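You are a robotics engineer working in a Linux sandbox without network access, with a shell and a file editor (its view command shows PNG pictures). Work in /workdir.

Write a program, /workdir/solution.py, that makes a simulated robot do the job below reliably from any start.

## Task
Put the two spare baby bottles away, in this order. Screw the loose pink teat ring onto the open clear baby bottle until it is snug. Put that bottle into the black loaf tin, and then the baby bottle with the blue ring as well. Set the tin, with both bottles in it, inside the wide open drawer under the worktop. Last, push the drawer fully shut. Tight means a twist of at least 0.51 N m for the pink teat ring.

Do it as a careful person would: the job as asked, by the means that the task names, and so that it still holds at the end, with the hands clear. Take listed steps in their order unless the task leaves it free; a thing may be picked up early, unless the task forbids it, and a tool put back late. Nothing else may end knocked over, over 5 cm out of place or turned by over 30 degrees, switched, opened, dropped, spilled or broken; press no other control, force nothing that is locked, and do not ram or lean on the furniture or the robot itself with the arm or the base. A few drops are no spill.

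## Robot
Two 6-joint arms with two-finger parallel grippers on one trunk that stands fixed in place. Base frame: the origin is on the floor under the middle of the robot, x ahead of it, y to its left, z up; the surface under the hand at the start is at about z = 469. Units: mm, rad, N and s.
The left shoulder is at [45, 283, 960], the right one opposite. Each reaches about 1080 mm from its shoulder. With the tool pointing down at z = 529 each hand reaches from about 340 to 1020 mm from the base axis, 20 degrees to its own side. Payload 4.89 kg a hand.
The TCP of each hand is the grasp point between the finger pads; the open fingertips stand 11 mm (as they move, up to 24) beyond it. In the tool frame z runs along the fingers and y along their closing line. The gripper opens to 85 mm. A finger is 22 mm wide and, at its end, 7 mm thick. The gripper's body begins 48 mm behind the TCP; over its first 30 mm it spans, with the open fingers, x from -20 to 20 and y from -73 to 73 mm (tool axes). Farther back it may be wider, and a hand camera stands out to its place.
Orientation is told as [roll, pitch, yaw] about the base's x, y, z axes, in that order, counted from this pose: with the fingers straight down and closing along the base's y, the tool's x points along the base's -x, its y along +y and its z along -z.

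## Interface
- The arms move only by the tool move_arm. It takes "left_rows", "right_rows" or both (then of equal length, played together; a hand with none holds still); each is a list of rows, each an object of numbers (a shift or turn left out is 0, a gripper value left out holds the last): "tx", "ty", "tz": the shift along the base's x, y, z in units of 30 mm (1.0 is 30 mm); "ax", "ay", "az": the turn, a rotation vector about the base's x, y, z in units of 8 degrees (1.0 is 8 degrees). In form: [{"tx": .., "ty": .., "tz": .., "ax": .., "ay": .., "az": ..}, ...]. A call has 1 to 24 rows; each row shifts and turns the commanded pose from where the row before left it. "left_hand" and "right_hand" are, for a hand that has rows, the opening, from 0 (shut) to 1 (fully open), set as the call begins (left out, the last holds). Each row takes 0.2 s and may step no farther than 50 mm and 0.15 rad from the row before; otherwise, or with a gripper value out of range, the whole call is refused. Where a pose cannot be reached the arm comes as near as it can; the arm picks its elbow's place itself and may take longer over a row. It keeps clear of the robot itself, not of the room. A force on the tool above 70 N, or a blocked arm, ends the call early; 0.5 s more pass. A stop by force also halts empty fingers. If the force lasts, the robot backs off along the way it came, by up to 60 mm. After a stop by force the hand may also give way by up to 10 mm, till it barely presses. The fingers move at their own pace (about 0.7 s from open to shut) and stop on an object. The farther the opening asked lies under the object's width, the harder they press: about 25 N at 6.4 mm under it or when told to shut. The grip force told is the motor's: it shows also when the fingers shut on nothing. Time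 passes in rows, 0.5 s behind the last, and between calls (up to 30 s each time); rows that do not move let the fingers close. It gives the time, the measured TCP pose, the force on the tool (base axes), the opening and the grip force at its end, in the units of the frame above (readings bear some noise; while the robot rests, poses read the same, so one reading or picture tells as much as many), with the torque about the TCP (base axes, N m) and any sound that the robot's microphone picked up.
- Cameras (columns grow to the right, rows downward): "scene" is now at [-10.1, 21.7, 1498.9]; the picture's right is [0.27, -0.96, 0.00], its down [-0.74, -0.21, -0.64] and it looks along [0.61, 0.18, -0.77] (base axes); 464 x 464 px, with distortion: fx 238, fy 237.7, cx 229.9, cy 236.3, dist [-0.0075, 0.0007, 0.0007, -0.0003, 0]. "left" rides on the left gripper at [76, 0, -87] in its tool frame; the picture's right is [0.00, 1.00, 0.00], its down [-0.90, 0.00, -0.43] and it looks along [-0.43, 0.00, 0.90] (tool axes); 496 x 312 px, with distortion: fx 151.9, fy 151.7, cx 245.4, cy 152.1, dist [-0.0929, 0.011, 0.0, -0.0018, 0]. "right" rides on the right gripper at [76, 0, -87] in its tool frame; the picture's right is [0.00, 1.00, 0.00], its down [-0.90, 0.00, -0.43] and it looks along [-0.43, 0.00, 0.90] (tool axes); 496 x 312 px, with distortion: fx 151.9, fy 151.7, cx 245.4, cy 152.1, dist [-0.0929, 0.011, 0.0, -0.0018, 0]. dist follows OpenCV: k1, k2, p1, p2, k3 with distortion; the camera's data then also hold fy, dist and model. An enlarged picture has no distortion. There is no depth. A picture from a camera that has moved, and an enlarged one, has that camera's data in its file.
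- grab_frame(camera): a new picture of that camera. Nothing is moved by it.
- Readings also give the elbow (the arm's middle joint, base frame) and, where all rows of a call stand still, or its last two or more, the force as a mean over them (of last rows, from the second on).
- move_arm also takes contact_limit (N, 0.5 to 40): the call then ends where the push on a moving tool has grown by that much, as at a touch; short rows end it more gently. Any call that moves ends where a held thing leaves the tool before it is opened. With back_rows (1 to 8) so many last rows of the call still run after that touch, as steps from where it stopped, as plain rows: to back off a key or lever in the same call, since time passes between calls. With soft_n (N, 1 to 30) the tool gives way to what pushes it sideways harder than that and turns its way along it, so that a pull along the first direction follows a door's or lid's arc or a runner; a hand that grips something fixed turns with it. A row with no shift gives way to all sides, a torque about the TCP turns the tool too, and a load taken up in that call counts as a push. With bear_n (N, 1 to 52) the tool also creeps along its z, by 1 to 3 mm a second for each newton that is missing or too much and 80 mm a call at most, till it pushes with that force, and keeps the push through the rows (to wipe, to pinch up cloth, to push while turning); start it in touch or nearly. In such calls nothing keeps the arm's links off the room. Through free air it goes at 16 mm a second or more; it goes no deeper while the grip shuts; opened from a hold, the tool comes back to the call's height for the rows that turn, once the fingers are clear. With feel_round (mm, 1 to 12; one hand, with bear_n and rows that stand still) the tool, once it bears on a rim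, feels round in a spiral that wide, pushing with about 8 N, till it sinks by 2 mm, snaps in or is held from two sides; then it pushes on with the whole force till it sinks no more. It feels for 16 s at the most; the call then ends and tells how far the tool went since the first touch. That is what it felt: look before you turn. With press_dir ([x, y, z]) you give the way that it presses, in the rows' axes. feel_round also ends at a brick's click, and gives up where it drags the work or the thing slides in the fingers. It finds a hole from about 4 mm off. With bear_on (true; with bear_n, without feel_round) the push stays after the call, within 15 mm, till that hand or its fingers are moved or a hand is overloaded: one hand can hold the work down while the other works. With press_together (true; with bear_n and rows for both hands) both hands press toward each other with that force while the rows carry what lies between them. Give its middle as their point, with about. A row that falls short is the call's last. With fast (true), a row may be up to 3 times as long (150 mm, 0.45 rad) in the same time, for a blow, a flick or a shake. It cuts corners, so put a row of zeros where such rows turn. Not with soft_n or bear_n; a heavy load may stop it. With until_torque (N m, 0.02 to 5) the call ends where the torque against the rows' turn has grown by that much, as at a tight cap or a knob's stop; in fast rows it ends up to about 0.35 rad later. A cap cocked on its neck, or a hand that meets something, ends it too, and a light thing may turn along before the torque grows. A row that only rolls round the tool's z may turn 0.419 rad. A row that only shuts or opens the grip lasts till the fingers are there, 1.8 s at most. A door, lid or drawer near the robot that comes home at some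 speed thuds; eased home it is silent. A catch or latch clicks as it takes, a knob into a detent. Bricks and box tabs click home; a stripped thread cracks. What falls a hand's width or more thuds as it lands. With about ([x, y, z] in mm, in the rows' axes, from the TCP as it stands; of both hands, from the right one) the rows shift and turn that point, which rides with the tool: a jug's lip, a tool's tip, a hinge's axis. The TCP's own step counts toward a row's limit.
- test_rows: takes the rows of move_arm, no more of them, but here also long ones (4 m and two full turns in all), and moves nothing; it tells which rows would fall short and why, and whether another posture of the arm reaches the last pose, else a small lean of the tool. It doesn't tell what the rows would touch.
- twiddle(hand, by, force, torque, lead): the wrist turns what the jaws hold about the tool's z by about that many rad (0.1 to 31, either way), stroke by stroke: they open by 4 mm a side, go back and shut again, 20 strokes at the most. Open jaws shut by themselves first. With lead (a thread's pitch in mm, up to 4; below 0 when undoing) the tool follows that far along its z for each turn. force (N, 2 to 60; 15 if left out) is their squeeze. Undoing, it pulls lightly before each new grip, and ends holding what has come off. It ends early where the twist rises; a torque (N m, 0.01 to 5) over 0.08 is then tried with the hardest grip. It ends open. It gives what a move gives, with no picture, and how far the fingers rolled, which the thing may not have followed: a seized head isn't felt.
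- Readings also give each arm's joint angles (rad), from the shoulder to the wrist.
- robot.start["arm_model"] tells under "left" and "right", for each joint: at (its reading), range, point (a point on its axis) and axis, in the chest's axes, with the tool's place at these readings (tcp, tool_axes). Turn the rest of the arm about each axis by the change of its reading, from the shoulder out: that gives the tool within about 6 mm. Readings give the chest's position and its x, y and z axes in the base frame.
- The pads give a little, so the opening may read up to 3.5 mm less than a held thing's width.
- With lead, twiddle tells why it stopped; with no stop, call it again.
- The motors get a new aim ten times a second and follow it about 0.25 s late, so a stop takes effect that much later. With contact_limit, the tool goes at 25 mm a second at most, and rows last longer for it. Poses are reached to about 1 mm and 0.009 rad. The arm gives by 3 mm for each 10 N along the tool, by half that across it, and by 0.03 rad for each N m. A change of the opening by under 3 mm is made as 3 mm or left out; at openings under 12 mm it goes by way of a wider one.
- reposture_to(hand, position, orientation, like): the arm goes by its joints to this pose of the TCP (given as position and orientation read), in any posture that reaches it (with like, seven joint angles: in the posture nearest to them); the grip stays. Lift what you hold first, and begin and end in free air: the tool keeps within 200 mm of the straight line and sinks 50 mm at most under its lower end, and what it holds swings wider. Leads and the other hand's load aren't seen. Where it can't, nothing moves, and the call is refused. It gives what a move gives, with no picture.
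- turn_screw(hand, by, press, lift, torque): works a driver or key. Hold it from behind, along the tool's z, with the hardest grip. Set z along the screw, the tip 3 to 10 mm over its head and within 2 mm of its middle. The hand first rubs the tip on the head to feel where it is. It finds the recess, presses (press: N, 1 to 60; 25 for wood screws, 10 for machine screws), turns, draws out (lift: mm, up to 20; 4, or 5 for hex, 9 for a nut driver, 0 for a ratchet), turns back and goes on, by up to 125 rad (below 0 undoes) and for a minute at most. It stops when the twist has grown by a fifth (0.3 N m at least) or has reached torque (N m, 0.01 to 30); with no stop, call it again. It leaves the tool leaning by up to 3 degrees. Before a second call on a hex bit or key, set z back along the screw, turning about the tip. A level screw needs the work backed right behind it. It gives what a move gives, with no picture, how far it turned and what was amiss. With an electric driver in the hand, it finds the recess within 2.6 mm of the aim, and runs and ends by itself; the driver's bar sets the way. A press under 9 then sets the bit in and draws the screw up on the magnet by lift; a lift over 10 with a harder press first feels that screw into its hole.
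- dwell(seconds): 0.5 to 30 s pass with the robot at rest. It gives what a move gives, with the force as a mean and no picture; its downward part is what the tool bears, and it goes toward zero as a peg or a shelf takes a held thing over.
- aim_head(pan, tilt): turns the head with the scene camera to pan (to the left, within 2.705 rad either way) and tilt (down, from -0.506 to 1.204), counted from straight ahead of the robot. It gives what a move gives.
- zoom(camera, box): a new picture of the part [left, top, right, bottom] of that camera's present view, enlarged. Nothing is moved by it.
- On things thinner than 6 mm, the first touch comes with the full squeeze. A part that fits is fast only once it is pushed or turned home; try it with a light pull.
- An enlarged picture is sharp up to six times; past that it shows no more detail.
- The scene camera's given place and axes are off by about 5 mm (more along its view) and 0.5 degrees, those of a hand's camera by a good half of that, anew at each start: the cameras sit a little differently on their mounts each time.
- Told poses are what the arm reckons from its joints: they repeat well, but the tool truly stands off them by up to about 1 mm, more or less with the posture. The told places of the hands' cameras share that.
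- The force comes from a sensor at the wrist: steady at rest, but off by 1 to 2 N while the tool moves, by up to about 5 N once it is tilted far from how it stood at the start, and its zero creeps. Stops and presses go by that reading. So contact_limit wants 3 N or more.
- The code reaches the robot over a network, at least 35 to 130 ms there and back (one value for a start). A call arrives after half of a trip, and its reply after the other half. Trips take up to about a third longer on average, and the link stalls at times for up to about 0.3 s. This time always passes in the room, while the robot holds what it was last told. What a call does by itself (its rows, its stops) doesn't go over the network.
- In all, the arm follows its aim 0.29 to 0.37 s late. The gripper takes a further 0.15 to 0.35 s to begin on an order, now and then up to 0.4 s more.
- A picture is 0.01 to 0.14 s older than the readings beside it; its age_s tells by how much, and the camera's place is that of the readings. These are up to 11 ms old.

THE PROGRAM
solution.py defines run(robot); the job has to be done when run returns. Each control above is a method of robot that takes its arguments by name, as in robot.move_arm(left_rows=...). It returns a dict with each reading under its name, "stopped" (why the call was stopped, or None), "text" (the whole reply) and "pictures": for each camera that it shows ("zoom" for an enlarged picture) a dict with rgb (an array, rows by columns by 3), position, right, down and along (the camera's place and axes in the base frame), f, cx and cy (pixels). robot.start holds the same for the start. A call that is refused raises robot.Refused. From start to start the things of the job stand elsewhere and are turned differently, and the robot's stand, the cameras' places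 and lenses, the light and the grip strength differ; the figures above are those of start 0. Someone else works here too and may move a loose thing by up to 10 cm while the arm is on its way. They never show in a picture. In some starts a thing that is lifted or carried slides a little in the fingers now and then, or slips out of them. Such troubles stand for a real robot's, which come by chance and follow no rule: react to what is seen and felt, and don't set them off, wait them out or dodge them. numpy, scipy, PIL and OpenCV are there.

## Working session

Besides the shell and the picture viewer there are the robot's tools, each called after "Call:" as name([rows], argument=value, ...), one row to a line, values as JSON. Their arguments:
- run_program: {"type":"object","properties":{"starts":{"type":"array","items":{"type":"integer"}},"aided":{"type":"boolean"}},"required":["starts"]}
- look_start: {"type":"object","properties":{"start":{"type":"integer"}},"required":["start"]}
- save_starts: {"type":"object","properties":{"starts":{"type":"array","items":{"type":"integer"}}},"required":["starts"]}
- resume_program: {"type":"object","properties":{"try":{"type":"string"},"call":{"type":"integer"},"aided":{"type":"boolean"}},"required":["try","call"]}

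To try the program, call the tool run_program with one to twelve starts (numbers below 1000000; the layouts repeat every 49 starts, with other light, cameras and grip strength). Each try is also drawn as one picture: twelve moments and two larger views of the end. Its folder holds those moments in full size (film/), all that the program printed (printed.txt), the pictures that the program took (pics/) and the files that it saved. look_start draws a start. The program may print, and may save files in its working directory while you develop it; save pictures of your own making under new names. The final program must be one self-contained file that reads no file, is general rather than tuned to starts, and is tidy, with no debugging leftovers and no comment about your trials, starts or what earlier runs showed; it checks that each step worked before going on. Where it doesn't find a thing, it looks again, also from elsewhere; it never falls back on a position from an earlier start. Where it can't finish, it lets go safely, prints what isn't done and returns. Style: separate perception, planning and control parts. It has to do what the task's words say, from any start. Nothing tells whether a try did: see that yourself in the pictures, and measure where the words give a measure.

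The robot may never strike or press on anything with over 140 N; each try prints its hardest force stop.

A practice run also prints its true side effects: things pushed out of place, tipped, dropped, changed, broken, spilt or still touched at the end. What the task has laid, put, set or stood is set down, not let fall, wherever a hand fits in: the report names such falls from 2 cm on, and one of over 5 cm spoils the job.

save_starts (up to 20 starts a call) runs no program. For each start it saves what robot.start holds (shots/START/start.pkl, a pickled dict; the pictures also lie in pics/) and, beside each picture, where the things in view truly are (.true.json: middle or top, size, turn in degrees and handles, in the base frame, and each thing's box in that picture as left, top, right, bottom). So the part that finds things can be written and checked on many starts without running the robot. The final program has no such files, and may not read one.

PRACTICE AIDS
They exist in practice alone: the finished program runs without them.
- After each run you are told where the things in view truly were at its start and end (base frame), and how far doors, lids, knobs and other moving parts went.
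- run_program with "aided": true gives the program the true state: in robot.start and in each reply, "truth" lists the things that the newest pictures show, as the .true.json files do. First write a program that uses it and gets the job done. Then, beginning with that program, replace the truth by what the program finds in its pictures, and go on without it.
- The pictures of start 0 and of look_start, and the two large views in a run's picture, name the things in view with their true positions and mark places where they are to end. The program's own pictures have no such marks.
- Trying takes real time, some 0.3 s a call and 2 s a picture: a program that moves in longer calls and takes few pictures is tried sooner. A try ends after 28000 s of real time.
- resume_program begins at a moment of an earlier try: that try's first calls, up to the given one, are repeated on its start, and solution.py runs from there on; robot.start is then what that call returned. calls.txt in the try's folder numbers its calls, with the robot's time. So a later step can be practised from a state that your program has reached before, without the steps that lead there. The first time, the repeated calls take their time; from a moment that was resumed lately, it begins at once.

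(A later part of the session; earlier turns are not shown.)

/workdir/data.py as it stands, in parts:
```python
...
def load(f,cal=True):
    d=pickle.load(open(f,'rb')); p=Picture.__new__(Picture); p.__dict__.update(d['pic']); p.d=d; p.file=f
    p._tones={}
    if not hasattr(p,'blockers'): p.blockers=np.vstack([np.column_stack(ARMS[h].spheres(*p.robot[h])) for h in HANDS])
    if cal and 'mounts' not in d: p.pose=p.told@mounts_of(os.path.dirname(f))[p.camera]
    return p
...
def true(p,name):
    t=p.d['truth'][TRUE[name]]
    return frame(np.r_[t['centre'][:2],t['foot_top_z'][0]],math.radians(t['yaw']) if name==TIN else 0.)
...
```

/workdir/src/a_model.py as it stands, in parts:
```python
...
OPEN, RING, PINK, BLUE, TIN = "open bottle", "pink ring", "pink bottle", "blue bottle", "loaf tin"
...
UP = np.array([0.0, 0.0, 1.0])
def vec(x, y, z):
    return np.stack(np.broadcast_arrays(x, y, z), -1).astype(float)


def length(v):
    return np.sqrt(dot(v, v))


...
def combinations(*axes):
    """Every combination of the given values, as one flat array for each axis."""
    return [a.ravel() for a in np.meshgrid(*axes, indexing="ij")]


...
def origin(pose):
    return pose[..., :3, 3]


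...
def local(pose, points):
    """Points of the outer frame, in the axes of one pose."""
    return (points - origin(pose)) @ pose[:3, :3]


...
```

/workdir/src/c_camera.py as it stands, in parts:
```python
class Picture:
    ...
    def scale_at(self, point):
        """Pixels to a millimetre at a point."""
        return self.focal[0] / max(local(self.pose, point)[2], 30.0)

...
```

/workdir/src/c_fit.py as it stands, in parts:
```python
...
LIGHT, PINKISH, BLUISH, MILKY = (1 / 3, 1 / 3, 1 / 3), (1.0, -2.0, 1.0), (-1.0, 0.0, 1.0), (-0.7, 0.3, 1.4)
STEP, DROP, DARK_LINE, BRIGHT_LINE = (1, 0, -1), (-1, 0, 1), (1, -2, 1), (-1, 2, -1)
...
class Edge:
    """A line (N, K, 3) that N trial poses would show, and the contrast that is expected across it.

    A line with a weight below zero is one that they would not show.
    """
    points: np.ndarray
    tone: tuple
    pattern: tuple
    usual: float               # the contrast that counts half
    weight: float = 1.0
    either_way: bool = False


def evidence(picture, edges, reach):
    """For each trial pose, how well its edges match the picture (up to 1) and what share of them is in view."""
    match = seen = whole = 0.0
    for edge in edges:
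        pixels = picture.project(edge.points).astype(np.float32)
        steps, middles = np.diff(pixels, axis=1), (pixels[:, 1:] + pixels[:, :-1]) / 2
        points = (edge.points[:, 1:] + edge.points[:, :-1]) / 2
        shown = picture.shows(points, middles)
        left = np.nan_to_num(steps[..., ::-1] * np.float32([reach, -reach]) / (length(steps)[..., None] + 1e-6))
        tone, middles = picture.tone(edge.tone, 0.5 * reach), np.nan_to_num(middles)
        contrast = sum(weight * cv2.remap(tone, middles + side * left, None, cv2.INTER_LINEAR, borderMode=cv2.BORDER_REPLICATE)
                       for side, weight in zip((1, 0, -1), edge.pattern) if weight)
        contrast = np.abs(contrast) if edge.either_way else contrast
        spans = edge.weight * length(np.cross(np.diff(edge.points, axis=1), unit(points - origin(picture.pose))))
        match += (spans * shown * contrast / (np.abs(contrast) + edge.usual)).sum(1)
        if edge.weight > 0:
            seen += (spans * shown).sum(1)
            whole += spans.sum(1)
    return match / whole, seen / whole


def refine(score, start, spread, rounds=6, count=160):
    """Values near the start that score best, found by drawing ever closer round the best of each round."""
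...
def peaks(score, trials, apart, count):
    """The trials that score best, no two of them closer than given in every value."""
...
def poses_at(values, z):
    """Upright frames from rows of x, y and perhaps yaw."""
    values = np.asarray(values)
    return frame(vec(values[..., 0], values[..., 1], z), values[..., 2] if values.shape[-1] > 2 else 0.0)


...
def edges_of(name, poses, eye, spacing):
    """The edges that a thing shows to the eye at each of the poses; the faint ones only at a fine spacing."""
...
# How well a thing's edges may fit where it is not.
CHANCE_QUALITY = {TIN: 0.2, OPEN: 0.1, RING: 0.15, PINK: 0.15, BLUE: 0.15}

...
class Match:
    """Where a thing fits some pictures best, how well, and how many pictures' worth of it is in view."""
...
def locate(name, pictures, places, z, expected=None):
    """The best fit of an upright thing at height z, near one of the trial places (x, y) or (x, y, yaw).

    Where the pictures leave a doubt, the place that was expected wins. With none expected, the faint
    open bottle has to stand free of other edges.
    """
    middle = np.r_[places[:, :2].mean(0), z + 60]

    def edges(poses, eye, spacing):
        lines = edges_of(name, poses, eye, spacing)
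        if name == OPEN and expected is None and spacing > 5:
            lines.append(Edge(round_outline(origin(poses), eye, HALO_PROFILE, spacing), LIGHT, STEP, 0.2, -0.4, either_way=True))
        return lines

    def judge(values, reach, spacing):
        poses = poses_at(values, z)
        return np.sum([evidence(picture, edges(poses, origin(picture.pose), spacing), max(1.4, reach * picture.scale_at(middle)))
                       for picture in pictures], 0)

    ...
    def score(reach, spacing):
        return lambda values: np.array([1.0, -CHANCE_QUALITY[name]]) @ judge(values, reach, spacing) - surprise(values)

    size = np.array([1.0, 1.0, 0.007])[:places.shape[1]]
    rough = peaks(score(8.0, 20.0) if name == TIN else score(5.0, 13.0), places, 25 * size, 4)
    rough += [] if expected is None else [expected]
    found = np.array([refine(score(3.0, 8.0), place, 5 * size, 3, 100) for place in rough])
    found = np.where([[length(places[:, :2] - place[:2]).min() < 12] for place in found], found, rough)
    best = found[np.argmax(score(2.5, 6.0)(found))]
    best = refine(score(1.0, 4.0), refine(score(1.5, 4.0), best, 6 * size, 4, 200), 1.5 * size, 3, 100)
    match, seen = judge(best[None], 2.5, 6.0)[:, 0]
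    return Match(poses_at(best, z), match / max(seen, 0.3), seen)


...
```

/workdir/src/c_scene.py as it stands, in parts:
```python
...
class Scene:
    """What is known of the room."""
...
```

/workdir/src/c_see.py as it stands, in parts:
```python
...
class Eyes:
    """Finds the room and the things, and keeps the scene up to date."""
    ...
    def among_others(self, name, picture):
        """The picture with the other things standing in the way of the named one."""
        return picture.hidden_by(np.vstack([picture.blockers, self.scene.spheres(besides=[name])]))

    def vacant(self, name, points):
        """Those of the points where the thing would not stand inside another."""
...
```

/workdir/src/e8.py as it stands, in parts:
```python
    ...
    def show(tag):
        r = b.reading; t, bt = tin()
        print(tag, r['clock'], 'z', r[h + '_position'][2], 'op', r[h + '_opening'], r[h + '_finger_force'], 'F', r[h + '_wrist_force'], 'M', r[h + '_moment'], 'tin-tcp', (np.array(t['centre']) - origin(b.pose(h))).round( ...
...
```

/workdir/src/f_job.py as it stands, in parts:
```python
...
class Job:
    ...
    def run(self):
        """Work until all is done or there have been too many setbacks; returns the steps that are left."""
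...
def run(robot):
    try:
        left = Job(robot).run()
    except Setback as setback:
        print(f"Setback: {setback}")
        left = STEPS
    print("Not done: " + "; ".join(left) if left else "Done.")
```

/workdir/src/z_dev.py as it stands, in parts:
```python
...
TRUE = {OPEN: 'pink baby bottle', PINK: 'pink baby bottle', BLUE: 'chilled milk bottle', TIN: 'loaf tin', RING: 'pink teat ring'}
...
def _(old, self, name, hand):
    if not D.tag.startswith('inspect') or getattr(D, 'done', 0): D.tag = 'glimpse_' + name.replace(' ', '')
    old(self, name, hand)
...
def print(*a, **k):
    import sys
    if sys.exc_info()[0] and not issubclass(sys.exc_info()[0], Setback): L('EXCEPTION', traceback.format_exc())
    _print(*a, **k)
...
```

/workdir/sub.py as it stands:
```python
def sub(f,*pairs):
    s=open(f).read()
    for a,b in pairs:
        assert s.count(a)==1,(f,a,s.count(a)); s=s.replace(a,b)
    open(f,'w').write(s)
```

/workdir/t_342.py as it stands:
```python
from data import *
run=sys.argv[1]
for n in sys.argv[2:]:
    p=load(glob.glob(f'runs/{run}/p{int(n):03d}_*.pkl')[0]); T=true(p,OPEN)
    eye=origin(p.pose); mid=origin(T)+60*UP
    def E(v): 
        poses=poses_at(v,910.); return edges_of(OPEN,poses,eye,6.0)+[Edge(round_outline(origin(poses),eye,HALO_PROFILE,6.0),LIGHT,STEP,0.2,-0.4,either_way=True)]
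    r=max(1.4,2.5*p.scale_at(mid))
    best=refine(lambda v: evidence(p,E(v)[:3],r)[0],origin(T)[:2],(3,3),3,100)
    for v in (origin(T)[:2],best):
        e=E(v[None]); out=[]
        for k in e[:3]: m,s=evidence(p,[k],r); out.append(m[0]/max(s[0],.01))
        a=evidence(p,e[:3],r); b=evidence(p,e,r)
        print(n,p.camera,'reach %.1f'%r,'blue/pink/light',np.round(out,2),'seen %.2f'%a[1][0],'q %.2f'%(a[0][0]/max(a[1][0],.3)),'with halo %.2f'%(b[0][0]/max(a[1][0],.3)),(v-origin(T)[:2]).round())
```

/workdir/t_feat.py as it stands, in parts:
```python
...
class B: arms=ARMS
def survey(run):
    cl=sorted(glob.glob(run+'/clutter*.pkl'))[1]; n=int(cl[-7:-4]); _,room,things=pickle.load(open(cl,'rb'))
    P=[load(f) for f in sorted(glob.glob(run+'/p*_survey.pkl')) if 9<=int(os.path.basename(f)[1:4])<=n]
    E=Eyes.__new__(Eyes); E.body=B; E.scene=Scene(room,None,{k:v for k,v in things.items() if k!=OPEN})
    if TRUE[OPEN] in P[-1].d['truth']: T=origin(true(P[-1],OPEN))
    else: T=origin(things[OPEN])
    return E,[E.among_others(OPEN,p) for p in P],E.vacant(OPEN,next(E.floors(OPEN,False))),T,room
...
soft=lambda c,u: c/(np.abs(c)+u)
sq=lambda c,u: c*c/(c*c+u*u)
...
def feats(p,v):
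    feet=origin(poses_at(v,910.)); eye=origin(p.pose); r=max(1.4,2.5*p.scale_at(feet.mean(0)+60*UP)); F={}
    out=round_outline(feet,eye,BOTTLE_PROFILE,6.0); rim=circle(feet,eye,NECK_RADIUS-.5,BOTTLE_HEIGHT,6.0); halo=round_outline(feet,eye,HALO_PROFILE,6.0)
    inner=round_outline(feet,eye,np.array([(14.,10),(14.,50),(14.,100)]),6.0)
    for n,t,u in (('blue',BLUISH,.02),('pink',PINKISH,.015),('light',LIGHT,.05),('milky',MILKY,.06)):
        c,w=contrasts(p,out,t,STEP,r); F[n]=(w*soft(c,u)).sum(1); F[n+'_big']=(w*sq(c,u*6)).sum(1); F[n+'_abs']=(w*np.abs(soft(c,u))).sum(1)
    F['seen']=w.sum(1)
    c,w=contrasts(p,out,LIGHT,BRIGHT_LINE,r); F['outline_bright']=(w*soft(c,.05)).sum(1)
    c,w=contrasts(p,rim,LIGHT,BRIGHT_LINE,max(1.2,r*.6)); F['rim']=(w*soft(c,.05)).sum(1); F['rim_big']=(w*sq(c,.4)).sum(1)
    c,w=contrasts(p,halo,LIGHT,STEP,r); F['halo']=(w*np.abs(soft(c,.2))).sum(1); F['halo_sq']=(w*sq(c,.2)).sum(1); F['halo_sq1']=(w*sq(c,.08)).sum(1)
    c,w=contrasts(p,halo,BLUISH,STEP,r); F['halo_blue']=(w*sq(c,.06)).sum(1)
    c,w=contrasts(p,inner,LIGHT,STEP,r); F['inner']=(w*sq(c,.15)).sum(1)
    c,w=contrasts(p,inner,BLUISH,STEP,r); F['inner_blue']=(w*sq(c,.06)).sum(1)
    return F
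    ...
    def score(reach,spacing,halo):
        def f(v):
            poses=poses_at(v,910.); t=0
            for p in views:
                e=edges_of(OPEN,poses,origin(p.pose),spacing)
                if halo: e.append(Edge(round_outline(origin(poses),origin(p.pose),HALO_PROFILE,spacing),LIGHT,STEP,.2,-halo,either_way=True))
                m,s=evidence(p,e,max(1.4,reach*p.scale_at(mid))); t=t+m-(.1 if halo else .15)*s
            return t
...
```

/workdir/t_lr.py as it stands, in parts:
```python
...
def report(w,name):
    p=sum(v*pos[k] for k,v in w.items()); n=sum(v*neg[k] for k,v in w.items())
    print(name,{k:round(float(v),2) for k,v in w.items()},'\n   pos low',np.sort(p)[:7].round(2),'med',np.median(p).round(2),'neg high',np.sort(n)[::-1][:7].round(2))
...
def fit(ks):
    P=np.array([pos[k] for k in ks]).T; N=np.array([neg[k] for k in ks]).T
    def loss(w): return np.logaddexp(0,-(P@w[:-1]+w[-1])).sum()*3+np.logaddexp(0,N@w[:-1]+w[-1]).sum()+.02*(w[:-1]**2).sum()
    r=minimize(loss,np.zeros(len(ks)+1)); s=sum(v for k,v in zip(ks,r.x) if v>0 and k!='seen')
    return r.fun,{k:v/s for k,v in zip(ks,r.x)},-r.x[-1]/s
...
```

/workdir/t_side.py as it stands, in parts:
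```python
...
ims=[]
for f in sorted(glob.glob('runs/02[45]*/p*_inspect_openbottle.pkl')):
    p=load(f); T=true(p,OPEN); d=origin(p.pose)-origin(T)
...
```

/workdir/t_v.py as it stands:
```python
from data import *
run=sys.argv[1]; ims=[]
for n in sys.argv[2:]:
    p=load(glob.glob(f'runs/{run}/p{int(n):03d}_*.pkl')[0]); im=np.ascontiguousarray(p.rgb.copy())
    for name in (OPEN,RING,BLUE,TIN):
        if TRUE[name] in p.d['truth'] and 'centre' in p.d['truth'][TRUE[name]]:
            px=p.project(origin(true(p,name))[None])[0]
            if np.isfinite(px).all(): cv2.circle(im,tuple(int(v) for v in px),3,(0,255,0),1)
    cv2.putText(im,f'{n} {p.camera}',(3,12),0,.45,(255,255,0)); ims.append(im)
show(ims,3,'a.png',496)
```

```bash
cd /workdir; python3 - <<'E'
from sub import sub
sub('t_feat.py',("F['halo_blue']=(w*sq(c,.06)).sum(1)","F['halo_blue']=(w*sq(c,.06)).sum(1); F['hb_abs']=(w*np.abs(soft(c,.15))).sum(1); F['hb_sq1']=(w*sq(c,.1)).sum(1); F['hb_sq04']=(w*sq(c,.04)).sum(1)"),
("F['inner']=(w*sq(c,.15)).sum(1)","F['inner']=(w*sq(c,.15)).sum(1); F['in_abs']=(w*np.abs(soft(c,.3))).sum(1)"),
("F['inner_blue']=(w*sq(c,.06)).sum(1)","F['inner_blue']=(w*sq(c,.06)).sum(1); F['ib_abs']=(w*np.abs(soft(c,.15))).sum(1)"),
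("F[n+'_abs']=","F[n+'_band']=(w*2*c*2*u/(c*c+4*u*u)).sum(1); F[n+'_abs']="))
E
time OMP_NUM_THREADS=1 python3 t_feat.py; cat >> t_lr.py <<'E'
print()
def within(w,n=3):
    m=[]
    for r in R:
        s=sum(v*sum(f[k] for c,f in r[4][:n]) for k,v in w.items()); m.append((round(s[0]-s[1:].max(),2),round(s[0],2),r[0][5:]))
    print('   within',n,[(float(a),float(b),c) for a,b,c in sorted(m)[:4]])
within(dict(blue=.45,pink=.3,light=.25,halo=-.4,seen=-.1))
for ks in (['blue','pink','light','hb_abs'],['blue','pink','light','halo_blue'],['blue','pink','light_abs','hb_abs'],['blue','pink','light_abs','hb_abs','ib_abs'],['blue','pink','light_abs','hb_abs','in_abs'],['blue','pink','light_abs','halo_blue','inner'],['blue_band','pink_band','light_abs','hb_abs'],['blue_band','pink_band','light_abs'],['blue','pink','light','hb_abs','in_abs']):
    l,w,b=fit(['seen']+ks); report(w,f'loss {l:.1f} thr {b:.2f}'); within(w); within(w,9)
E
OMP_NUM_THREADS=1 python3 t_lr.py | tail -55
```

```text
56
in_abs          pos [0.06 0.09 0.11 0.17 0.23]  neg [0.   0.02 0.14 0.25 0.47]
inner_blue      pos [0.   0.01 0.02 0.06 0.11]  neg [0.   0.   0.14 0.34 0.5 ]
ib_abs          pos [0.02 0.03 0.04 0.06 0.1 ]  neg [0.   0.01 0.11 0.25 0.39]
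now {'blue': 0.45, 'pink': 0.3, 'light': 0.25, 'halo': -0.4, 'seen': -0.1} 
   pos low [0.04 0.12 0.24 0.26 0.29 0.3  0.35] med 0.68 neg high [0.38 0.38 0.31 0.31 0.29 0.29 0.29]
loss 44.5 thr 0.82 {'seen': 0.3, 'blue': 1.0, 'hb_sq04': -2.79} 
   pos low [0.41 0.67 0.74 0.85 1.03 1.04 1.05] med 1.72 neg high [0.98 0.96 0.84 0.82 0.74 0.68 0.68]
loss 34.1 thr 0.32 {'seen': -0.17, 'blue': 0.57, 'hb_sq04': -1.17, 'light_abs': 0.43} 
   pos low [0.14 0.19 0.37 0.5  0.53 0.53 0.54] med 0.81 neg high [0.35 0.32 0.27 0.25 0.25 0.24 0.19]
loss 26.9 thr 0.27 {'seen': -0.27, 'blue': -0.02, 'hb_sq04': -0.74, 'light_abs': 0.42, 'blue_band': 0.58} 
   pos low [0.15 0.19 0.36 0.39 0.4  0.5  0.53] med 0.85 neg high [0.3  0.28 0.27 0.22 0.18 0.17 0.16]
loss 25.3 thr 0.25 {'seen': -0.24, 'blue': 0.05, 'hb_sq04': -0.6, 'light_abs': 0.24, 'blue_band': 0.51, 'pink_band': 0.19} 
   pos low [0.18 0.18 0.31 0.33 0.37 0.43 0.47] med 0.75 neg high [0.3  0.29 0.28 0.22 0.17 0.16 0.13]
loss 22.5 thr 0.24 {'seen': -0.16, 'blue': 0.05, 'hb_sq04': -0.42, 'light_abs': 0.16, 'blue_band': 0.49, 'pink_band': 0.3, 'halo_sq1': -0.24} 
   pos low [0.16 0.21 0.33 0.34 0.4  0.52 0.53] med 0.81 neg high [0.27 0.25 0.2  0.18 0.17 0.16 0.15]
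loss 20.9 thr 0.24 {'seen': -0.14, 'blue': 0.08, 'hb_sq04': -0.36, 'light_abs': 0.21, 'blue_band': 0.42, 'pink_band': 0.29, 'halo_sq1': -0.22, 'inner': -0.28} 
   pos low [0.19 0.21 0.33 0.35 0.44 0.46 0.46] med 0.82 neg high [0.27 0.25 0.19 0.19 0.19 0.15 0.13]

   within 3 [(0.0, 0.04, '026_start342'), (0.1, 0.35, '024_start221'), (0.11, 0.12, '019_start101'), (0.11, 0.3, '025_start274')]
loss 46.9 thr 0.44 {'seen': 0.0, 'blue': 0.59, 'pink': 0.24, 'light': 0.17, 'hb_abs': -1.62} 
   pos low [0.21 0.24 0.4  0.55 0.55 0.58 0.63] med 0.92 neg high [0.44 0.43 0.42 0.38 0.37 0.36 0.33]
   within 3 [(0.11, 0.24, '026_start342'), (0.14, 0.21, '019_start101'), (0.15, 0.4, '025_start274'), (0.37, 0.58, '024_start221')]
   within 9 [(0.15, 0.4, '025_start274'), (0.32, 0.58, '026_start342'), (0.33, 0.5, '019_start101'), (0.37, 0.58, '024_start221')]
loss 39.4 thr 0.37 {'seen': -0.04, 'blue': 0.6, 'pink': 0.26, 'light': 0.14, 'halo_blue': -1.31} 
   pos low [0.2  0.22 0.36 0.52 0.52 0.52 0.54] med 0.84 neg high [0.41 0.35 0.35 0.33 0.29 0.27 0.26]
   within 3 [(0.11, 0.22, '026_start342'), (0.16, 0.36, '025_start274'), (0.18, 0.2, '019_start101'), (0.38, 0.52, '024_start216')]
   within 9 [(0.16, 0.36, '025_start274'), (0.31, 0.46, '019_start101'), (0.35, 0.53, '026_start342'), (0.38, 0.52, '024_start216')]
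loss 43.6 thr 0.36 {'seen': -0.15, 'blue': 0.51, 'pink': 0.1, 'light_abs': 0.39, 'hb_abs': -1.4} 
   pos low [0.14 0.2  0.36 0.48 0.49 0.54 0.54] med 0.79 neg high [0.38 0.32 0.31 0.3  0.28 0.27 0.24]
   within 3 [(0.02, 0.14, '019_start101'), (0.1, 0.2, '026_start342'), (0.18, 0.36, '025_start274'), (0.41, 0.55, '023_start150')]
   within 9 [(0.12, 0.3, '019_start101'), (0.18, 0.36, '025_start274'), (0.27, 0.4, '026_start342'), (0.41, 0.55, '023_start150')]
loss 39.9 thr 0.33 {'seen': -0.13, 'blue': 0.53, 'pink': 0.14, 'light_abs': 0.33, 'hb_abs': -1.0, 'ib_abs': -0.48} 
   pos low [0.14 0.18 0.33 0.47 0.49 0.5  0.51] med 0.76 neg high [0.37 0.32 0.3  0.29 0.22 0.21 0.2 ]
   within 3 [(0.08, 0.14, '019_start101'), (0.09, 0.18, '026_start342'), (0.18, 0.33, '025_start274'), (0.36, 0.52, '023_start164')]
   within 9 [(0.18, 0.33, '025_start274'), (0.2, 0.33, '019_start101'), (0.28, 0.39, '026_start342'), (0.36, 0.52, '023_start164')]
loss 39.2 thr 0.34 {'seen': -0.12, 'blue': 0.42, 'pink': 0.13, 'light_abs': 0.44, 'hb_abs': -1.02, 'in_abs': -0.55} 
   pos low [0.14 0.21 0.38 0.47 0.48 0.5  0.5 ] med 0.75 neg high [0.36 0.35 0.28 0.26 0.22 0.21 0.2 ]
   within 3 [(0.12, 0.14, '019_start101'), (0.14, 0.21, '026_start342'), (0.17, 0.38, '025_start274'), (0.33, 0.48, '023_start164')]
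   within 9 [(0.17, 0.38, '025_start274'), (0.21, 0.33, '019_start101'), (0.26, 0.44, '026_start342'), (0.33, 0.48, '023_start164')]
loss 32.2 thr 0.29 {'seen': -0.14, 'blue': 0.42, 'pink': 0.18, 'light_abs': 0.4, 'halo_blue': -0.83, 'inner': -0.49} 
   pos low [0.14 0.22 0.36 0.43 0.45 0.45 0.45] med 0.72 neg high [0.31 0.31 0.26 0.24 0.17 0.17 0.16]
   within 3 [(0.14, 0.14, '019_start101'), (0.16, 0.22, '026_start342'), (0.21, 0.36, '025_start274'), (0.32, 0.43, '023_start164')]
   within 9 [(0.21, 0.36, '025_start274'), (0.22, 0.33, '019_start101'), (0.31, 0.44, '026_start342'), (0.32, 0.43, '023_start164')]
loss 28.7 thr 0.26 {'seen': -0.25, 'blue_band': 0.54, 'pink_band': 0.22, 'light_abs': 0.24, 'hb_abs': -0.55} 
   pos low [0.18 0.18 0.31 0.33 0.39 0.39 0.46] med 0.79 neg high [0.32 0.31 0.29 0.24 0.19 0.18 0.18]
   within 3 [(0.11, 0.18, '019_start101'), (0.12, 0.31, '025_start274'), (0.17, 0.18, '026_start342'), (0.27, 0.33, '024_start216')]
   within 9 [(0.12, 0.31, '025_start274'), (0.26, 0.37, '019_start101'), (0.27, 0.33, '024_start216'), (0.31, 0.39, '019_start119')]
loss 33.1 thr 0.28 {'seen': -0.27, 'blue_band': 0.54, 'pink_band': 0.26, 'light_abs': 0.2} 
   pos low [0.18 0.18 0.3  0.3  0.35 0.4  0.43] med 0.8 neg high [0.34 0.33 0.3  0.27 0.26 0.24 0.24]
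   within 3 [(0.04, 0.3, '025_start274'), (0.06, 0.18, '026_start342'), (0.08, 0.18, '019_start101'), (0.19, 0.3, '024_start216')]
   within 9 [(0.04, 0.3, '025_start274'), (0.13, 0.37, '019_start101'), (0.19, 0.3, '024_start216'), (0.27, 0.35, '025_start276')]
loss 44.3 thr 0.42 {'seen': 0.04, 'blue': 0.53, 'pink': 0.28, 'light': 0.19, 'hb_abs': -1.33, 'in_abs': -0.47} 
   pos low [0.21 0.24 0.4  0.53 0.55 0.56 0.57] med 0.88 neg high [0.44 0.39 0.34 0.33 0.32 0.31 0.31]
   within 3 [(0.14, 0.24, '026_start342'), (0.14, 0.4, '025_start274'), (0.2, 0.21, '019_start101'), (0.31, 0.58, '023_start164')]
   within 9 [(0.14, 0.4, '025_start274'), (0.31, 0.58, '023_start164'), (0.32, 0.59, '026_start342'), (0.33, 0.57, '019_start115')]
real	1m54.121s
user	3m42.994s
sys	0m1.162s
```

```bash
cd /workdir; grep -n "def look_poses" -A32 src/d_plan.py; grep -h "inspect .*open bottle" runs/02[3-6]_*/log.txt | sed -E 's/.* q(-?[0-9.]+) s([0-9.]+).*/\1 \2/' | awk '$2>0.35{print $1}' | sort -n | awk '{a[NR]=$1} END{print NR; for(i=1;i<=15;i++) printf a[i]" "; print a[int(NR/2)]}'; grep -h "pinpoint open" runs/02[3-6]_*/log.txt | sed -E 's/.* q(-?[0-9.]+) .*/\1/' | sort -n | head -8 | xargs
```

```text
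350:    def look_poses(self, hand, target, distance, dip):
351-        """Tool poses whose camera looks at the target about so, the best first."""
352-        arm = self.arms[hand]
353-        bearing = math.atan2(*(target - arm.base)[1::-1])
354-        heading, far, steep = combinations(bearing + np.radians(np.arange(-60, 61, 10.0)),
355-                                           distance * np.array([1, 0.8, 1.25, 1.5, 1.9]), dip + np.radians([0, -10, 10, -20]))
356-        sight = vec(np.cos(heading) * np.cos(steep), np.sin(heading) * np.cos(steep), -np.sin(steep))
357-        poses = tool_frame(target - far[:, None] * sight, heading, steep + CAMERA_TILT - math.radians(17))
358-        poses = poses @ frame(-CAMERA_IN_TOOL)
359-        room = self.space(hand, FULL_OPENING, travelling=True).along(poses[:, None])
360-        value = (acceptable(room, 20) - 25 * np.abs(np.log(far / distance)) - 15 * np.abs(steep - dip)
361-                 - 5 * np.abs(wrap(heading - yaw_of(self.scene.room))))
362-        return [poses[k] for k in np.argsort(-value)[:4] if np.isfinite(value[k])]
363-
364-    def rest_poses(self, hand):
365-        """Poses that keep a hand drawn in on its own side, the best first."""
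366-        arm = self.arms[hand]
367-        outward, far, high = combinations(np.radians(np.arange(-10, 71, 10.0)), (380, 440), (1200, 1270, 1340))
368-        heading = -arm.sense * outward
369-        poses = tool_frame(arm.base * [1, 1, 0] + vec(far * np.cos(heading), far * np.sin(heading), high),
370-                           heading, np.full(len(far), math.pi / 2))
371-        room = self.space(hand, FULL_OPENING, travelling=True).at_poses(poses)
372-        value = acceptable(np.minimum(room, 70), 20) - 30 * np.abs(outward - 0.4) - 0.05 * high
373-        return [poses[k] for k in np.argsort(-value)[:4] if np.isfinite(value[k])]
374-
375-    # ---- taking and setting down
376-
377-    def load_of(self, name, grip):
378-        """Spheres that cover a gripped thing and what is in it, in tool axes."""
379-        return np.vstack([moved_spheres(np.linalg.inv(grip) @ self.scene.things[part], thing_spheres(part))
380-                          for part in self.scene.with_contents(name)])
381-
382-    def carrying_space(self, hand, name, grip):
242
-0.04 0.24 0.25 0.27 0.28 0.30 0.30 0.30 0.30 0.31 0.32 0.32 0.32 0.32 0.33 0.43
0.28 0.30 0.31 0.32 0.33 0.33 0.33 0.33
```

```bash
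cd /workdir; cp -r src /tmp/src_026; python3 - <<'E'
from sub import sub
sub('src/c_fit.py',
("    A line with a weight below zero is one that they would not show.\n","    A line with a weight below zero is one that they would not show: a strong contrast there counts against them.\n"),
("""        match += (spans * shown * contrast / (np.abs(contrast) + edge.usual)).sum(1)
        if edge.weight > 0:
            seen += (spans * shown).sum(1)
            whole += spans.sum(1)
""","""        if edge.weight > 0:
            match += (spans * shown * contrast / (np.abs(contrast) + edge.usual)).sum(1)
            seen += (spans * shown).sum(1)
            whole += spans.sum(1)
        else:
            match += (spans * shown * contrast ** 2 / (contrast ** 2 + edge.usual ** 2)).sum(1)
"""),
("spacing), LIGHT, STEP, 0.2, -0.4, either_way=True))","spacing), BLUISH, STEP, 0.06, -1.2))"),
("open bottle has to stand free of other edges.","open bottle has to stand free of coloured edges."),
("{TIN: 0.2, OPEN: 0.1, RING","{TIN: 0.2, OPEN: 0.07, RING"),
("""    best = found[np.argmax(score(2.5, 6.0)(found))]
    best = refine(score(1.0, 4.0), refine(score(1.5, 4.0), best, 6 * size, 4, 200), 1.5 * size, 3, 100)
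    match, seen = judge(best[None], 2.5, 6.0)[:, 0]
    return Match(poses_at(best, z), match / max(seen, 0.3), seen)
""","""    best = found[np.argmax(score(2.5, 6.0)(found))]
    exact = refine(score(1.0, 4.0), refine(score(1.5, 4.0), best, 6 * size, 4, 200), 1.5 * size, 3, 100)
    match, seen = judge(np.array([best, exact]), 2.5, 6.0)
    return Match(poses_at(exact, z), (match / np.maximum(seen, 0.3)).max(), seen[1])
"""))
E
cat > t_marg2.py <<'E'
from t_feat import *
def job2(run):
    try: E,views,pts,T,room=survey(run)
    except Exception as e: return ''
    out=[]
    for n in (3,5,7):
        if len(views)<n: break
        far=length(pts-T)>70; r=[]
        for sel in (~far,far):
            m=locate(OPEN,views[:n],pts[sel,:2],910.); r.append((m,f'q{m.quality:.2f} s{m.seen:.1f} P{(m.quality-CHANCE_QUALITY[OPEN])*m.seen:.2f}'))
        out.append(f'{run[5:]} {n} true {r[0][1]} err {length(origin(r[0][0].pose)-T):.0f} at {local(room,T)[:2].round().astype(int)} false {r[1][1]} at {local(room,origin(m.pose))[:2].round().astype(int)}')
    return '\n'.join(out)
if __name__=='__main__':
    with mp.Pool(2) as pool:
        for r in pool.imap(job2,sorted(glob.glob('runs/02[0-9]_*')+glob.glob('runs/019_*'))): print(r,flush=True)
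E
OMP_NUM_THREADS=1 python3 t_marg2.py
```

```text
019_start101 3 true q0.39 s0.6 P0.21 err 8 at [237 -58] false q0.11 s1.4 P0.06 at [  176 -1159]
019_start101 5 true q0.39 s0.6 P0.21 err 8 at [237 -58] false q0.15 s0.8 P0.07 at [304  17]
019_start101 7 true q0.29 s1.9 P0.43 err 3 at [237 -58] false q0.25 s0.6 P0.10 at [335 414]
019_start102 3 true q0.35 s2.5 P0.68 err 3 at [ 184 -112] false q0.13 s0.7 P0.04 at [232 431]
019_start103 3 true q0.46 s3.0 P1.18 err 5 at [ 585 -107] false q0.16 s1.3 P0.11 at [  670 -1358]
019_start115 3 true q0.35 s2.5 P0.68 err 8 at [623 -87] false q0.09 s2.0 P0.04 at [ 692 -443]
019_start116 3 true q0.36 s3.0 P0.87 err 9 at [550 -65] false q0.14 s1.0 P0.07 at [  666 -1379]
019_start119 3 true q0.29 s3.0 P0.65 err 3 at [452 -56] false q0.14 s1.2 P0.08 at [333 822]
019_start121 3 true q0.30 s3.0 P0.70 err 3 at [311   2] false q0.14 s2.0 P0.14 at [ 718 -377]
019_start130 3 true q0.26 s3.0 P0.58 err 2 at [259 -38] false q0.10 s1.0 P0.03 at [  562 -1049]
019_start138 3 true q0.27 s3.0 P0.61 err 2 at [ 369 -131] false q0.12 s2.2 P0.11 at [ 717 -439]
019_start99 3 true q0.29 s3.0 P0.67 err 5 at [ 256 -240] false q0.13 s1.4 P0.08 at [ 665 -491]



023_start120 3 true q0.37 s3.0 P0.90 err 0 at [369 -98] false q0.19 s3.0 P0.36 at [455 294]
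023_start134 3 true q0.31 s3.0 P0.73 err 0 at [ 400 -129] false q0.13 s2.0 P0.13 at [ 706 1000]
023_start150 3 true q0.22 s3.0 P0.46 err 0 at [234 -60] false q0.17 s0.8 P0.08 at [232 482]
023_start153 3 true q0.35 s2.7 P0.76 err 0 at [ 273 -119] false q0.09 s2.0 P0.04 at [306 845]
023_start153 5 true q0.33 s4.7 P1.20 err 0 at [ 273 -119] false q0.11 s2.8 P0.11 at [331 831]
023_start164 3 true q0.33 s2.6 P0.67 err 1 at [616 -94] false q0.11 s1.6 P0.06 at [ 569 -948]
023_start168 3 true q0.45 s3.0 P1.13 err 0 at [446 -55] false q0.23 s0.5 P0.08 at [354 834]
023_start181 3 true q0.24 s3.0 P0.50 err 0 at [328 -57] false q0.12 s1.0 P0.05 at [236 348]
023_start184 3 true q0.45 s2.9 P1.13 err 0 at [394 -52] false q0.13 s0.8 P0.04 at [218 413]
023_start187 3 true q0.28 s3.0 P0.64 err 0 at [ 370 -131] false q0.21 s1.0 P0.14 at [  416 -1368]
023_start192 3 true q0.35 s3.0 P0.85 err 0 at [ 370 -105] false q0.10 s0.8 P0.02 at [213 288]
024_start204 3 true q0.50 s3.0 P1.28 err 3 at [ 315 -169] false q0.08 s3.0 P0.04 at [ 372 -171]
024_start205 3 true q0.35 s3.0 P0.85 err 2 at [ 198 -157] false q0.26 s0.7 P0.13 at [396 640]
024_start206 3 true q0.44 s3.0 P1.11 err 4 at [ 333 -129] false q0.13 s0.8 P0.05 at [215 330]
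024_start207 3 true q0.35 s3.0 P0.84 err 4 at [487 -94] false q0.25 s0.7 P0.12 at [399 645]
024_start209 3 true q0.26 s3.0 P0.57 err 5 at [285 -70] false q0.15 s0.7 P0.06 at [411 624]
024_start210 3 true q0.43 s3.0 P1.06 err 3 at [ 285 -108] false q0.11 s1.0 P0.04 at [328 430]
024_start211 3 true q0.41 s3.0 P1.01 err 3 at [377 -62] false q0.09 s0.8 P0.02 at [214 420]
024_start212 3 true q0.25 s3.0 P0.53 err 6 at [404 -60] false q0.22 s0.7 P0.11 at [237 514]
024_start215 3 true q0.28 s2.5 P0.53 err 4 at [ 171 -257] false q0.24 s0.5 P0.08 at [409 610]
024_start216 3 true q0.26 s3.0 P0.58 err 3 at [ 343 -149] false q0.19 s0.7 P0.09 at [340 436]
024_start220 3 true q0.43 s3.0 P1.07 err 4 at [377 -98] false q0.16 s0.8 P0.07 at [234 427]
024_start221 3 true q0.32 s1.8 P0.46 err 2 at [ 172 -217] false q0.21 s0.4 P0.06 at [318 843]
025_start271 3 true q0.55 s3.0 P1.43 err 4 at [434 -68] false q0.13 s0.8 P0.05 at [ 217 -571]
025_start272 3 true q0.39 s3.0 P0.95 err 1 at [ 249 -333] false q0.13 s1.0 P0.06 at [334 449]
025_start273 3 true q0.37 s3.0 P0.89 err 3 at [230 -27] false q0.24 s0.6 P0.10 at [348 818]
025_start274 3 true q0.30 s1.6 P0.38 err 4 at [180 -47] false q0.13 s2.0 P0.12 at [ 489 -889]
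025_start275 3 true q0.45 s3.0 P1.13 err 3 at [ 330 -162] false q0.15 s1.0 P0.08 at [  518 -1046]
025_start276 3 true q0.30 s3.0 P0.69 err 2 at [ 276 -164] false q0.15 s0.8 P0.06 at [235 509]
025_start278 3 true q0.24 s3.0 P0.51 err 1 at [ 229 -207] false q0.21 s0.7 P0.10 at [390 635]
025_start283 3 true q0.12 s3.0 P0.16 err 4 at [294 -28] false q0.14 s1.4 P0.11 at [246 532]
025_start283 5 true q0.12 s4.8 P0.23 err 4 at [294 -28] false q0.14 s1.9 P0.14 at [246 526]
025_start283 7 true q0.16 s6.8 P0.62 err 3 at [294 -28] false q0.08 s0.9 P0.01 at [249 714]
025_start284 3 true q0.35 s3.0 P0.84 err 4 at [ 321 -179] false q0.14 s0.8 P0.05 at [235 457]
025_start286 3 true q0.35 s3.0 P0.85 err 2 at [296 -35] false q0.13 s1.5 P0.09 at [245 525]
025_start287 3 true q0.23 s2.5 P0.39 err 5 at [ 199 -215] false q0.19 s0.9 P0.10 at [235 490]
025_start287 5 true q0.21 s3.8 P0.53 err 5 at [ 199 -215] false q0.19 s0.9 P0.10 at [235 490]
025_start288 3 true q0.36 s3.0 P0.86 err 3 at [ 223 -330] false q0.16 s1.0 P0.09 at [350 455]
026_start315 3 true q0.42 s3.0 P1.06 err 4 at [452 -52] false q0.24 s0.5 P0.09 at [362 825]
026_start316 3 true q0.35 s3.0 P0.85 err 3 at [371 -99] false q0.15 s1.0 P0.08 at [717 938]
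026_start330 3 true q0.40 s3.0 P1.00 err 3 at [ 403 -127] false q0.14 s0.8 P0.06 at [230 515]
026_start331 3 true q0.36 s3.0 P0.88 err 1 at [396 -51] false q0.15 s0.7 P0.05 at [342 836]
026_start338 3 true q0.33 s3.0 P0.77 err 4 at [390 -84] false q0.28 s0.4 P0.08 at [355 832]
026_start340 3 true q0.52 s3.0 P1.35 err 4 at [ 465 -100] false q0.13 s1.0 P0.06 at [233 545]
026_start341 3 true q0.32 s3.0 P0.74 err 4 at [436 -83] false q0.25 s0.4 P0.07 at [360 840]
026_start342 3 true q0.18 s1.6 P0.17 err 10 at [185 -75] false q0.14 s1.0 P0.07 at [352 834]
026_start342 5 true q0.14 s3.9 P0.28 err 24 at [185 -75] false q0.14 s1.0 P0.07 at [352 834]
026_start342 7 true q0.16 s3.8 P0.35 err 3 at [185 -75] false q0.09 s2.1 P0.05 at [322 830]
026_start364 3 true q0.32 s3.0 P0.76 err 6 at [455 -56] false q0.15 s1.4 P0.12 at [240 507]
026_start365 3 true q0.29 s3.0 P0.67 err 2 at [ 367 -104] false q0.27 s0.5 P0.09 at [357 827]
026_start379 3 true q0.39 s3.0 P0.96 err 5 at [ 404 -131] false q0.21 s2.0 P0.27 at [ 730 1142]
026_start389 3 true q0.52 s3.0 P1.35 err 6 at [465 -98] false q0.14 s0.8 P0.05 at [234 504]
```

```bash
cd /workdir; OMP_NUM_THREADS=1 python3 t_v.py 025_start283 9 10 11 12 13 15;  OMP_NUM_THREADS=1 python3 t_342.py 025_start283 9 10 11 12 13 14 15
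```

```text
9 scene reach 1.4 blue/pink/light [0.48 0.25 0.31] seen 1.00 q 0.37 with halo 0.29 [0. 0.]
9 scene reach 1.4 blue/pink/light [0.51 0.32 0.37] seen 1.00 q 0.42 with halo 0.32 [5. 2.]
10 left reach 1.4 blue/pink/light [ 0.43  0.13 -0.25] seen 1.00 q 0.17 with halo 0.16 [0. 0.]
10 left reach 1.4 blue/pink/light [ 0.42  0.19 -0.24] seen 1.00 q 0.19 with halo 0.17 [-1. -2.]
11 right reach 1.4 blue/pink/light [ 0.49  0.17 -0.32] seen 1.00 q 0.19 with halo 0.11 [0. 0.]
11 right reach 1.4 blue/pink/light [ 0.45  0.17 -0.11] seen 1.00 q 0.23 with halo 0.15 [2. 5.]
12 left reach 1.4 blue/pink/light [0.45 0.04 0.14] seen 1.00 q 0.25 with halo 0.22 [0. 0.]
12 left reach 1.4 blue/pink/light [0.42 0.03 0.24] seen 1.00 q 0.26 with halo 0.23 [3. 0.]
13 right reach 1.4 blue/pink/light [ 0.45  0.05 -0.3 ] seen 0.82 q 0.14 with halo 0.03 [0. 0.]
13 right reach 1.4 blue/pink/light [ 0.34  0.16 -0.05] seen 0.82 q 0.19 with halo 0.04 [4. 8.]
14 left reach 1.4 blue/pink/light [0.59 0.19 0.21] seen 1.00 q 0.38 with halo 0.35 [0. 0.]
14 left reach 1.4 blue/pink/light [0.59 0.21 0.21] seen 1.00 q 0.38 with halo 0.35 [-0.  3.]
15 right reach 1.4 blue/pink/light [0.49 0.13 0.21] seen 1.00 q 0.31 with halo 0.23 [0. 0.]
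15 right reach 1.4 blue/pink/light [0.46 0.16 0.26] seen 1.00 q 0.32 with halo 0.24 [1. 1.]
```

View /workdir/view/a.png

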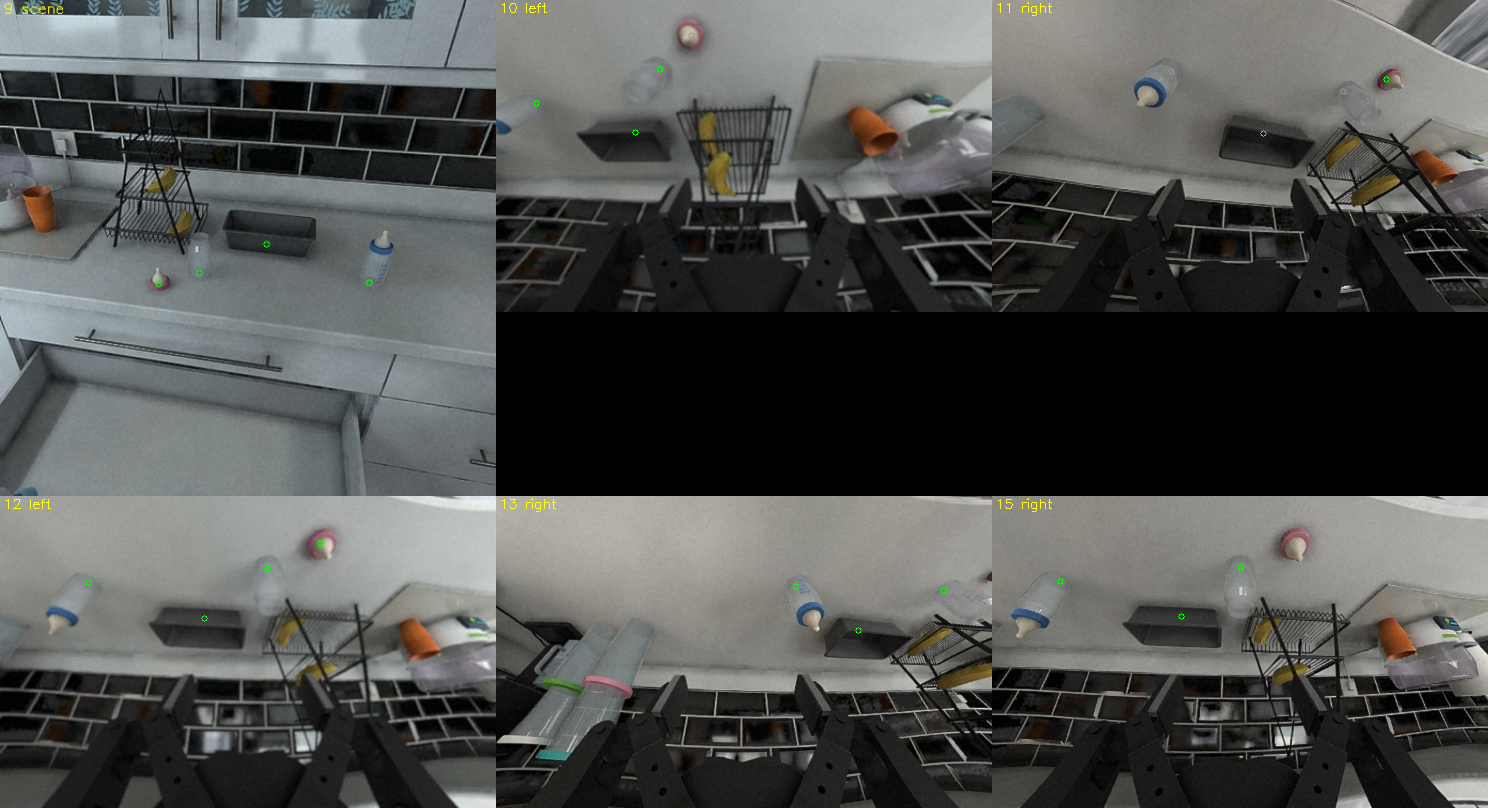

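```bash
cd /workdir; cat > t_feat2.py <<'E'
from t_feat import *
def job(run):
    out=[]
    fs=[f for f in sorted(glob.glob(run+'/p*.pkl')) if any(t in f for t in ('inspect_','glimpse_','watch'))]
    for f in fs:
        p=load(f); th=p.d['things']
        if OPEN not in th or TRUE[OPEN] not in p.d['fresh']: continue
        T=origin(true(p,OPEN))
        if length(T-origin(th[OPEN]))>15 or abs(T[2]-910)>3: continue
        E=Eyes.__new__(Eyes); E.body=B; E.scene=Scene(p.d['room'],None,dict(th)); v=E.among_others(OPEN,p)
        s=origin(p.pose)-T
        if s[2]<.24*length(s[:2]): continue
        sh=vec(*combinations(*[6.*np.arange(-20,21)]*2),0.); pts=E.vacant(OPEN,T+sh[(length(sh)<120)&(length(sh)>30)])
        def score(reach,spacing,chance=.1):
            def g(x):
                m,s=evidence(v,edges_of(OPEN,poses_at(x,910.),origin(p.pose),spacing),max(1.4,reach*p.scale_at(T+60*UP))); return m-chance*s
            return g
        C=[refine(score(3.,8.),T[:2],(3,3),3,100)]
        if feats(v,np.array(C))['seen'][0]<.35: continue
        C+=[refine(score(3.,8.),c,(4,4),3,60) for c in peaks(score(5.,13.),pts[:,:2],25,5)]
        C=np.array(C); C=C[np.r_[True,length(C[1:]-T[:2])>25]]
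        out.append((f[5:],p.camera,feats(v,C)))
    return out
if __name__=='__main__':
    with mp.Pool(2) as pool: R=sum(pool.map(job,sorted(glob.glob('runs/02[4-6]_*')),1),[])
    pickle.dump(R,open('/tmp/feat2.pkl','wb')); print(len(R))
E
time OMP_NUM_THREADS=1 python3 t_feat2.py; cat > t_lr2.py <<'E'
import pickle,numpy as np
R=pickle.load(open('/tmp/feat2.pkl','rb'))
for w in (dict(blue=.45,pink=.3,light=.25),dict(blue=.6,pink=.25,light=.15),dict(blue=.55,pink=.25,light=.2),dict(blue=.5,pink=.25,light_abs=.25),dict(blue_band=.5,pink_band=.25,light_abs=.25),dict(blue_band=.5,pink_band=.25,light=.25)):
    print(w)
    for cam in ('scene','hand'):
        P=[];N=[];M=[]
        for f,c,F in R:
            if (c=='scene')!=(cam=='scene'): continue
            q=sum(v*F[k] for k,v in w.items())/np.maximum(F['seen'],.3); ok=F['seen'][1:]>.35
            P.append(q[0]); N.append(q[1:][ok].max() if ok.any() else 0); M.append(P[-1]-N[-1])
        pc=lambda a,l: np.percentile(a,l).round(2)
        print('  ',cam,len(P),'true',pc(P,[0,1,5,50]),'false',pc(N,[50,95,99,100]),'margin',pc(M,[0,1,5,50]))
E
python3 t_lr2.py
```

```text
576
{'blue': 0.45, 'pink': 0.3, 'light': 0.25}
   scene 80 true [0.29 0.3  0.34 0.46] false [0.24 0.31 0.32 0.33] margin [0.07 0.09 0.12 0.21]
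   hand 496 true [0.17 0.24 0.31 0.41] false [0.26 0.36 0.39 0.45] margin [-0.04 -0.01  0.04  0.15]
{'blue': 0.6, 'pink': 0.25, 'light': 0.15}
   scene 80 true [0.22 0.25 0.32 0.46] false [0.23 0.32 0.34 0.34] margin [0.07 0.08 0.1  0.22]
   hand 496 true [0.23 0.26 0.3  0.42] false [0.25 0.35 0.39 0.45] margin [-0.07 -0.01  0.05  0.17]
{'blue': 0.55, 'pink': 0.25, 'light': 0.2}
   scene 80 true [0.25 0.27 0.33 0.46] false [0.23 0.31 0.33 0.33] margin [0.07 0.09 0.12 0.22]
   hand 496 true [0.22 0.26 0.31 0.42] false [0.26 0.36 0.39 0.45] margin [-0.06 -0.01  0.04  0.16]
{'blue': 0.5, 'pink': 0.25, 'light_abs': 0.25}
   scene 80 true [0.28 0.3  0.36 0.48] false [0.27 0.39 0.45 0.46] margin [0.01 0.04 0.07 0.2 ]
   hand 496 true [0.29 0.33 0.36 0.45] false [0.29 0.39 0.42 0.47] margin [-0.06  0.01  0.06  0.17]
{'blue_band': 0.5, 'pink_band': 0.25, 'light_abs': 0.25}
   scene 80 true [0.33 0.35 0.46 0.64] false [0.35 0.45 0.47 0.49] margin [0.09 0.09 0.14 0.29]
   hand 496 true [0.35 0.38 0.43 0.59] false [0.36 0.48 0.54 0.58] margin [-0.05  0.02  0.08  0.24]
{'blue_band': 0.5, 'pink_band': 0.25, 'light': 0.25}
   scene 80 true [0.33 0.34 0.46 0.63] false [0.31 0.42 0.44 0.46] margin [0.12 0.12 0.16 0.32]
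   hand 496 true [0.33 0.34 0.4  0.56] false [0.34 0.45 0.52 0.57] margin [-0.06 -0.01  0.07  0.23]
real	0m43.452s
user	1m19.095s
sys	0m4.498s
```

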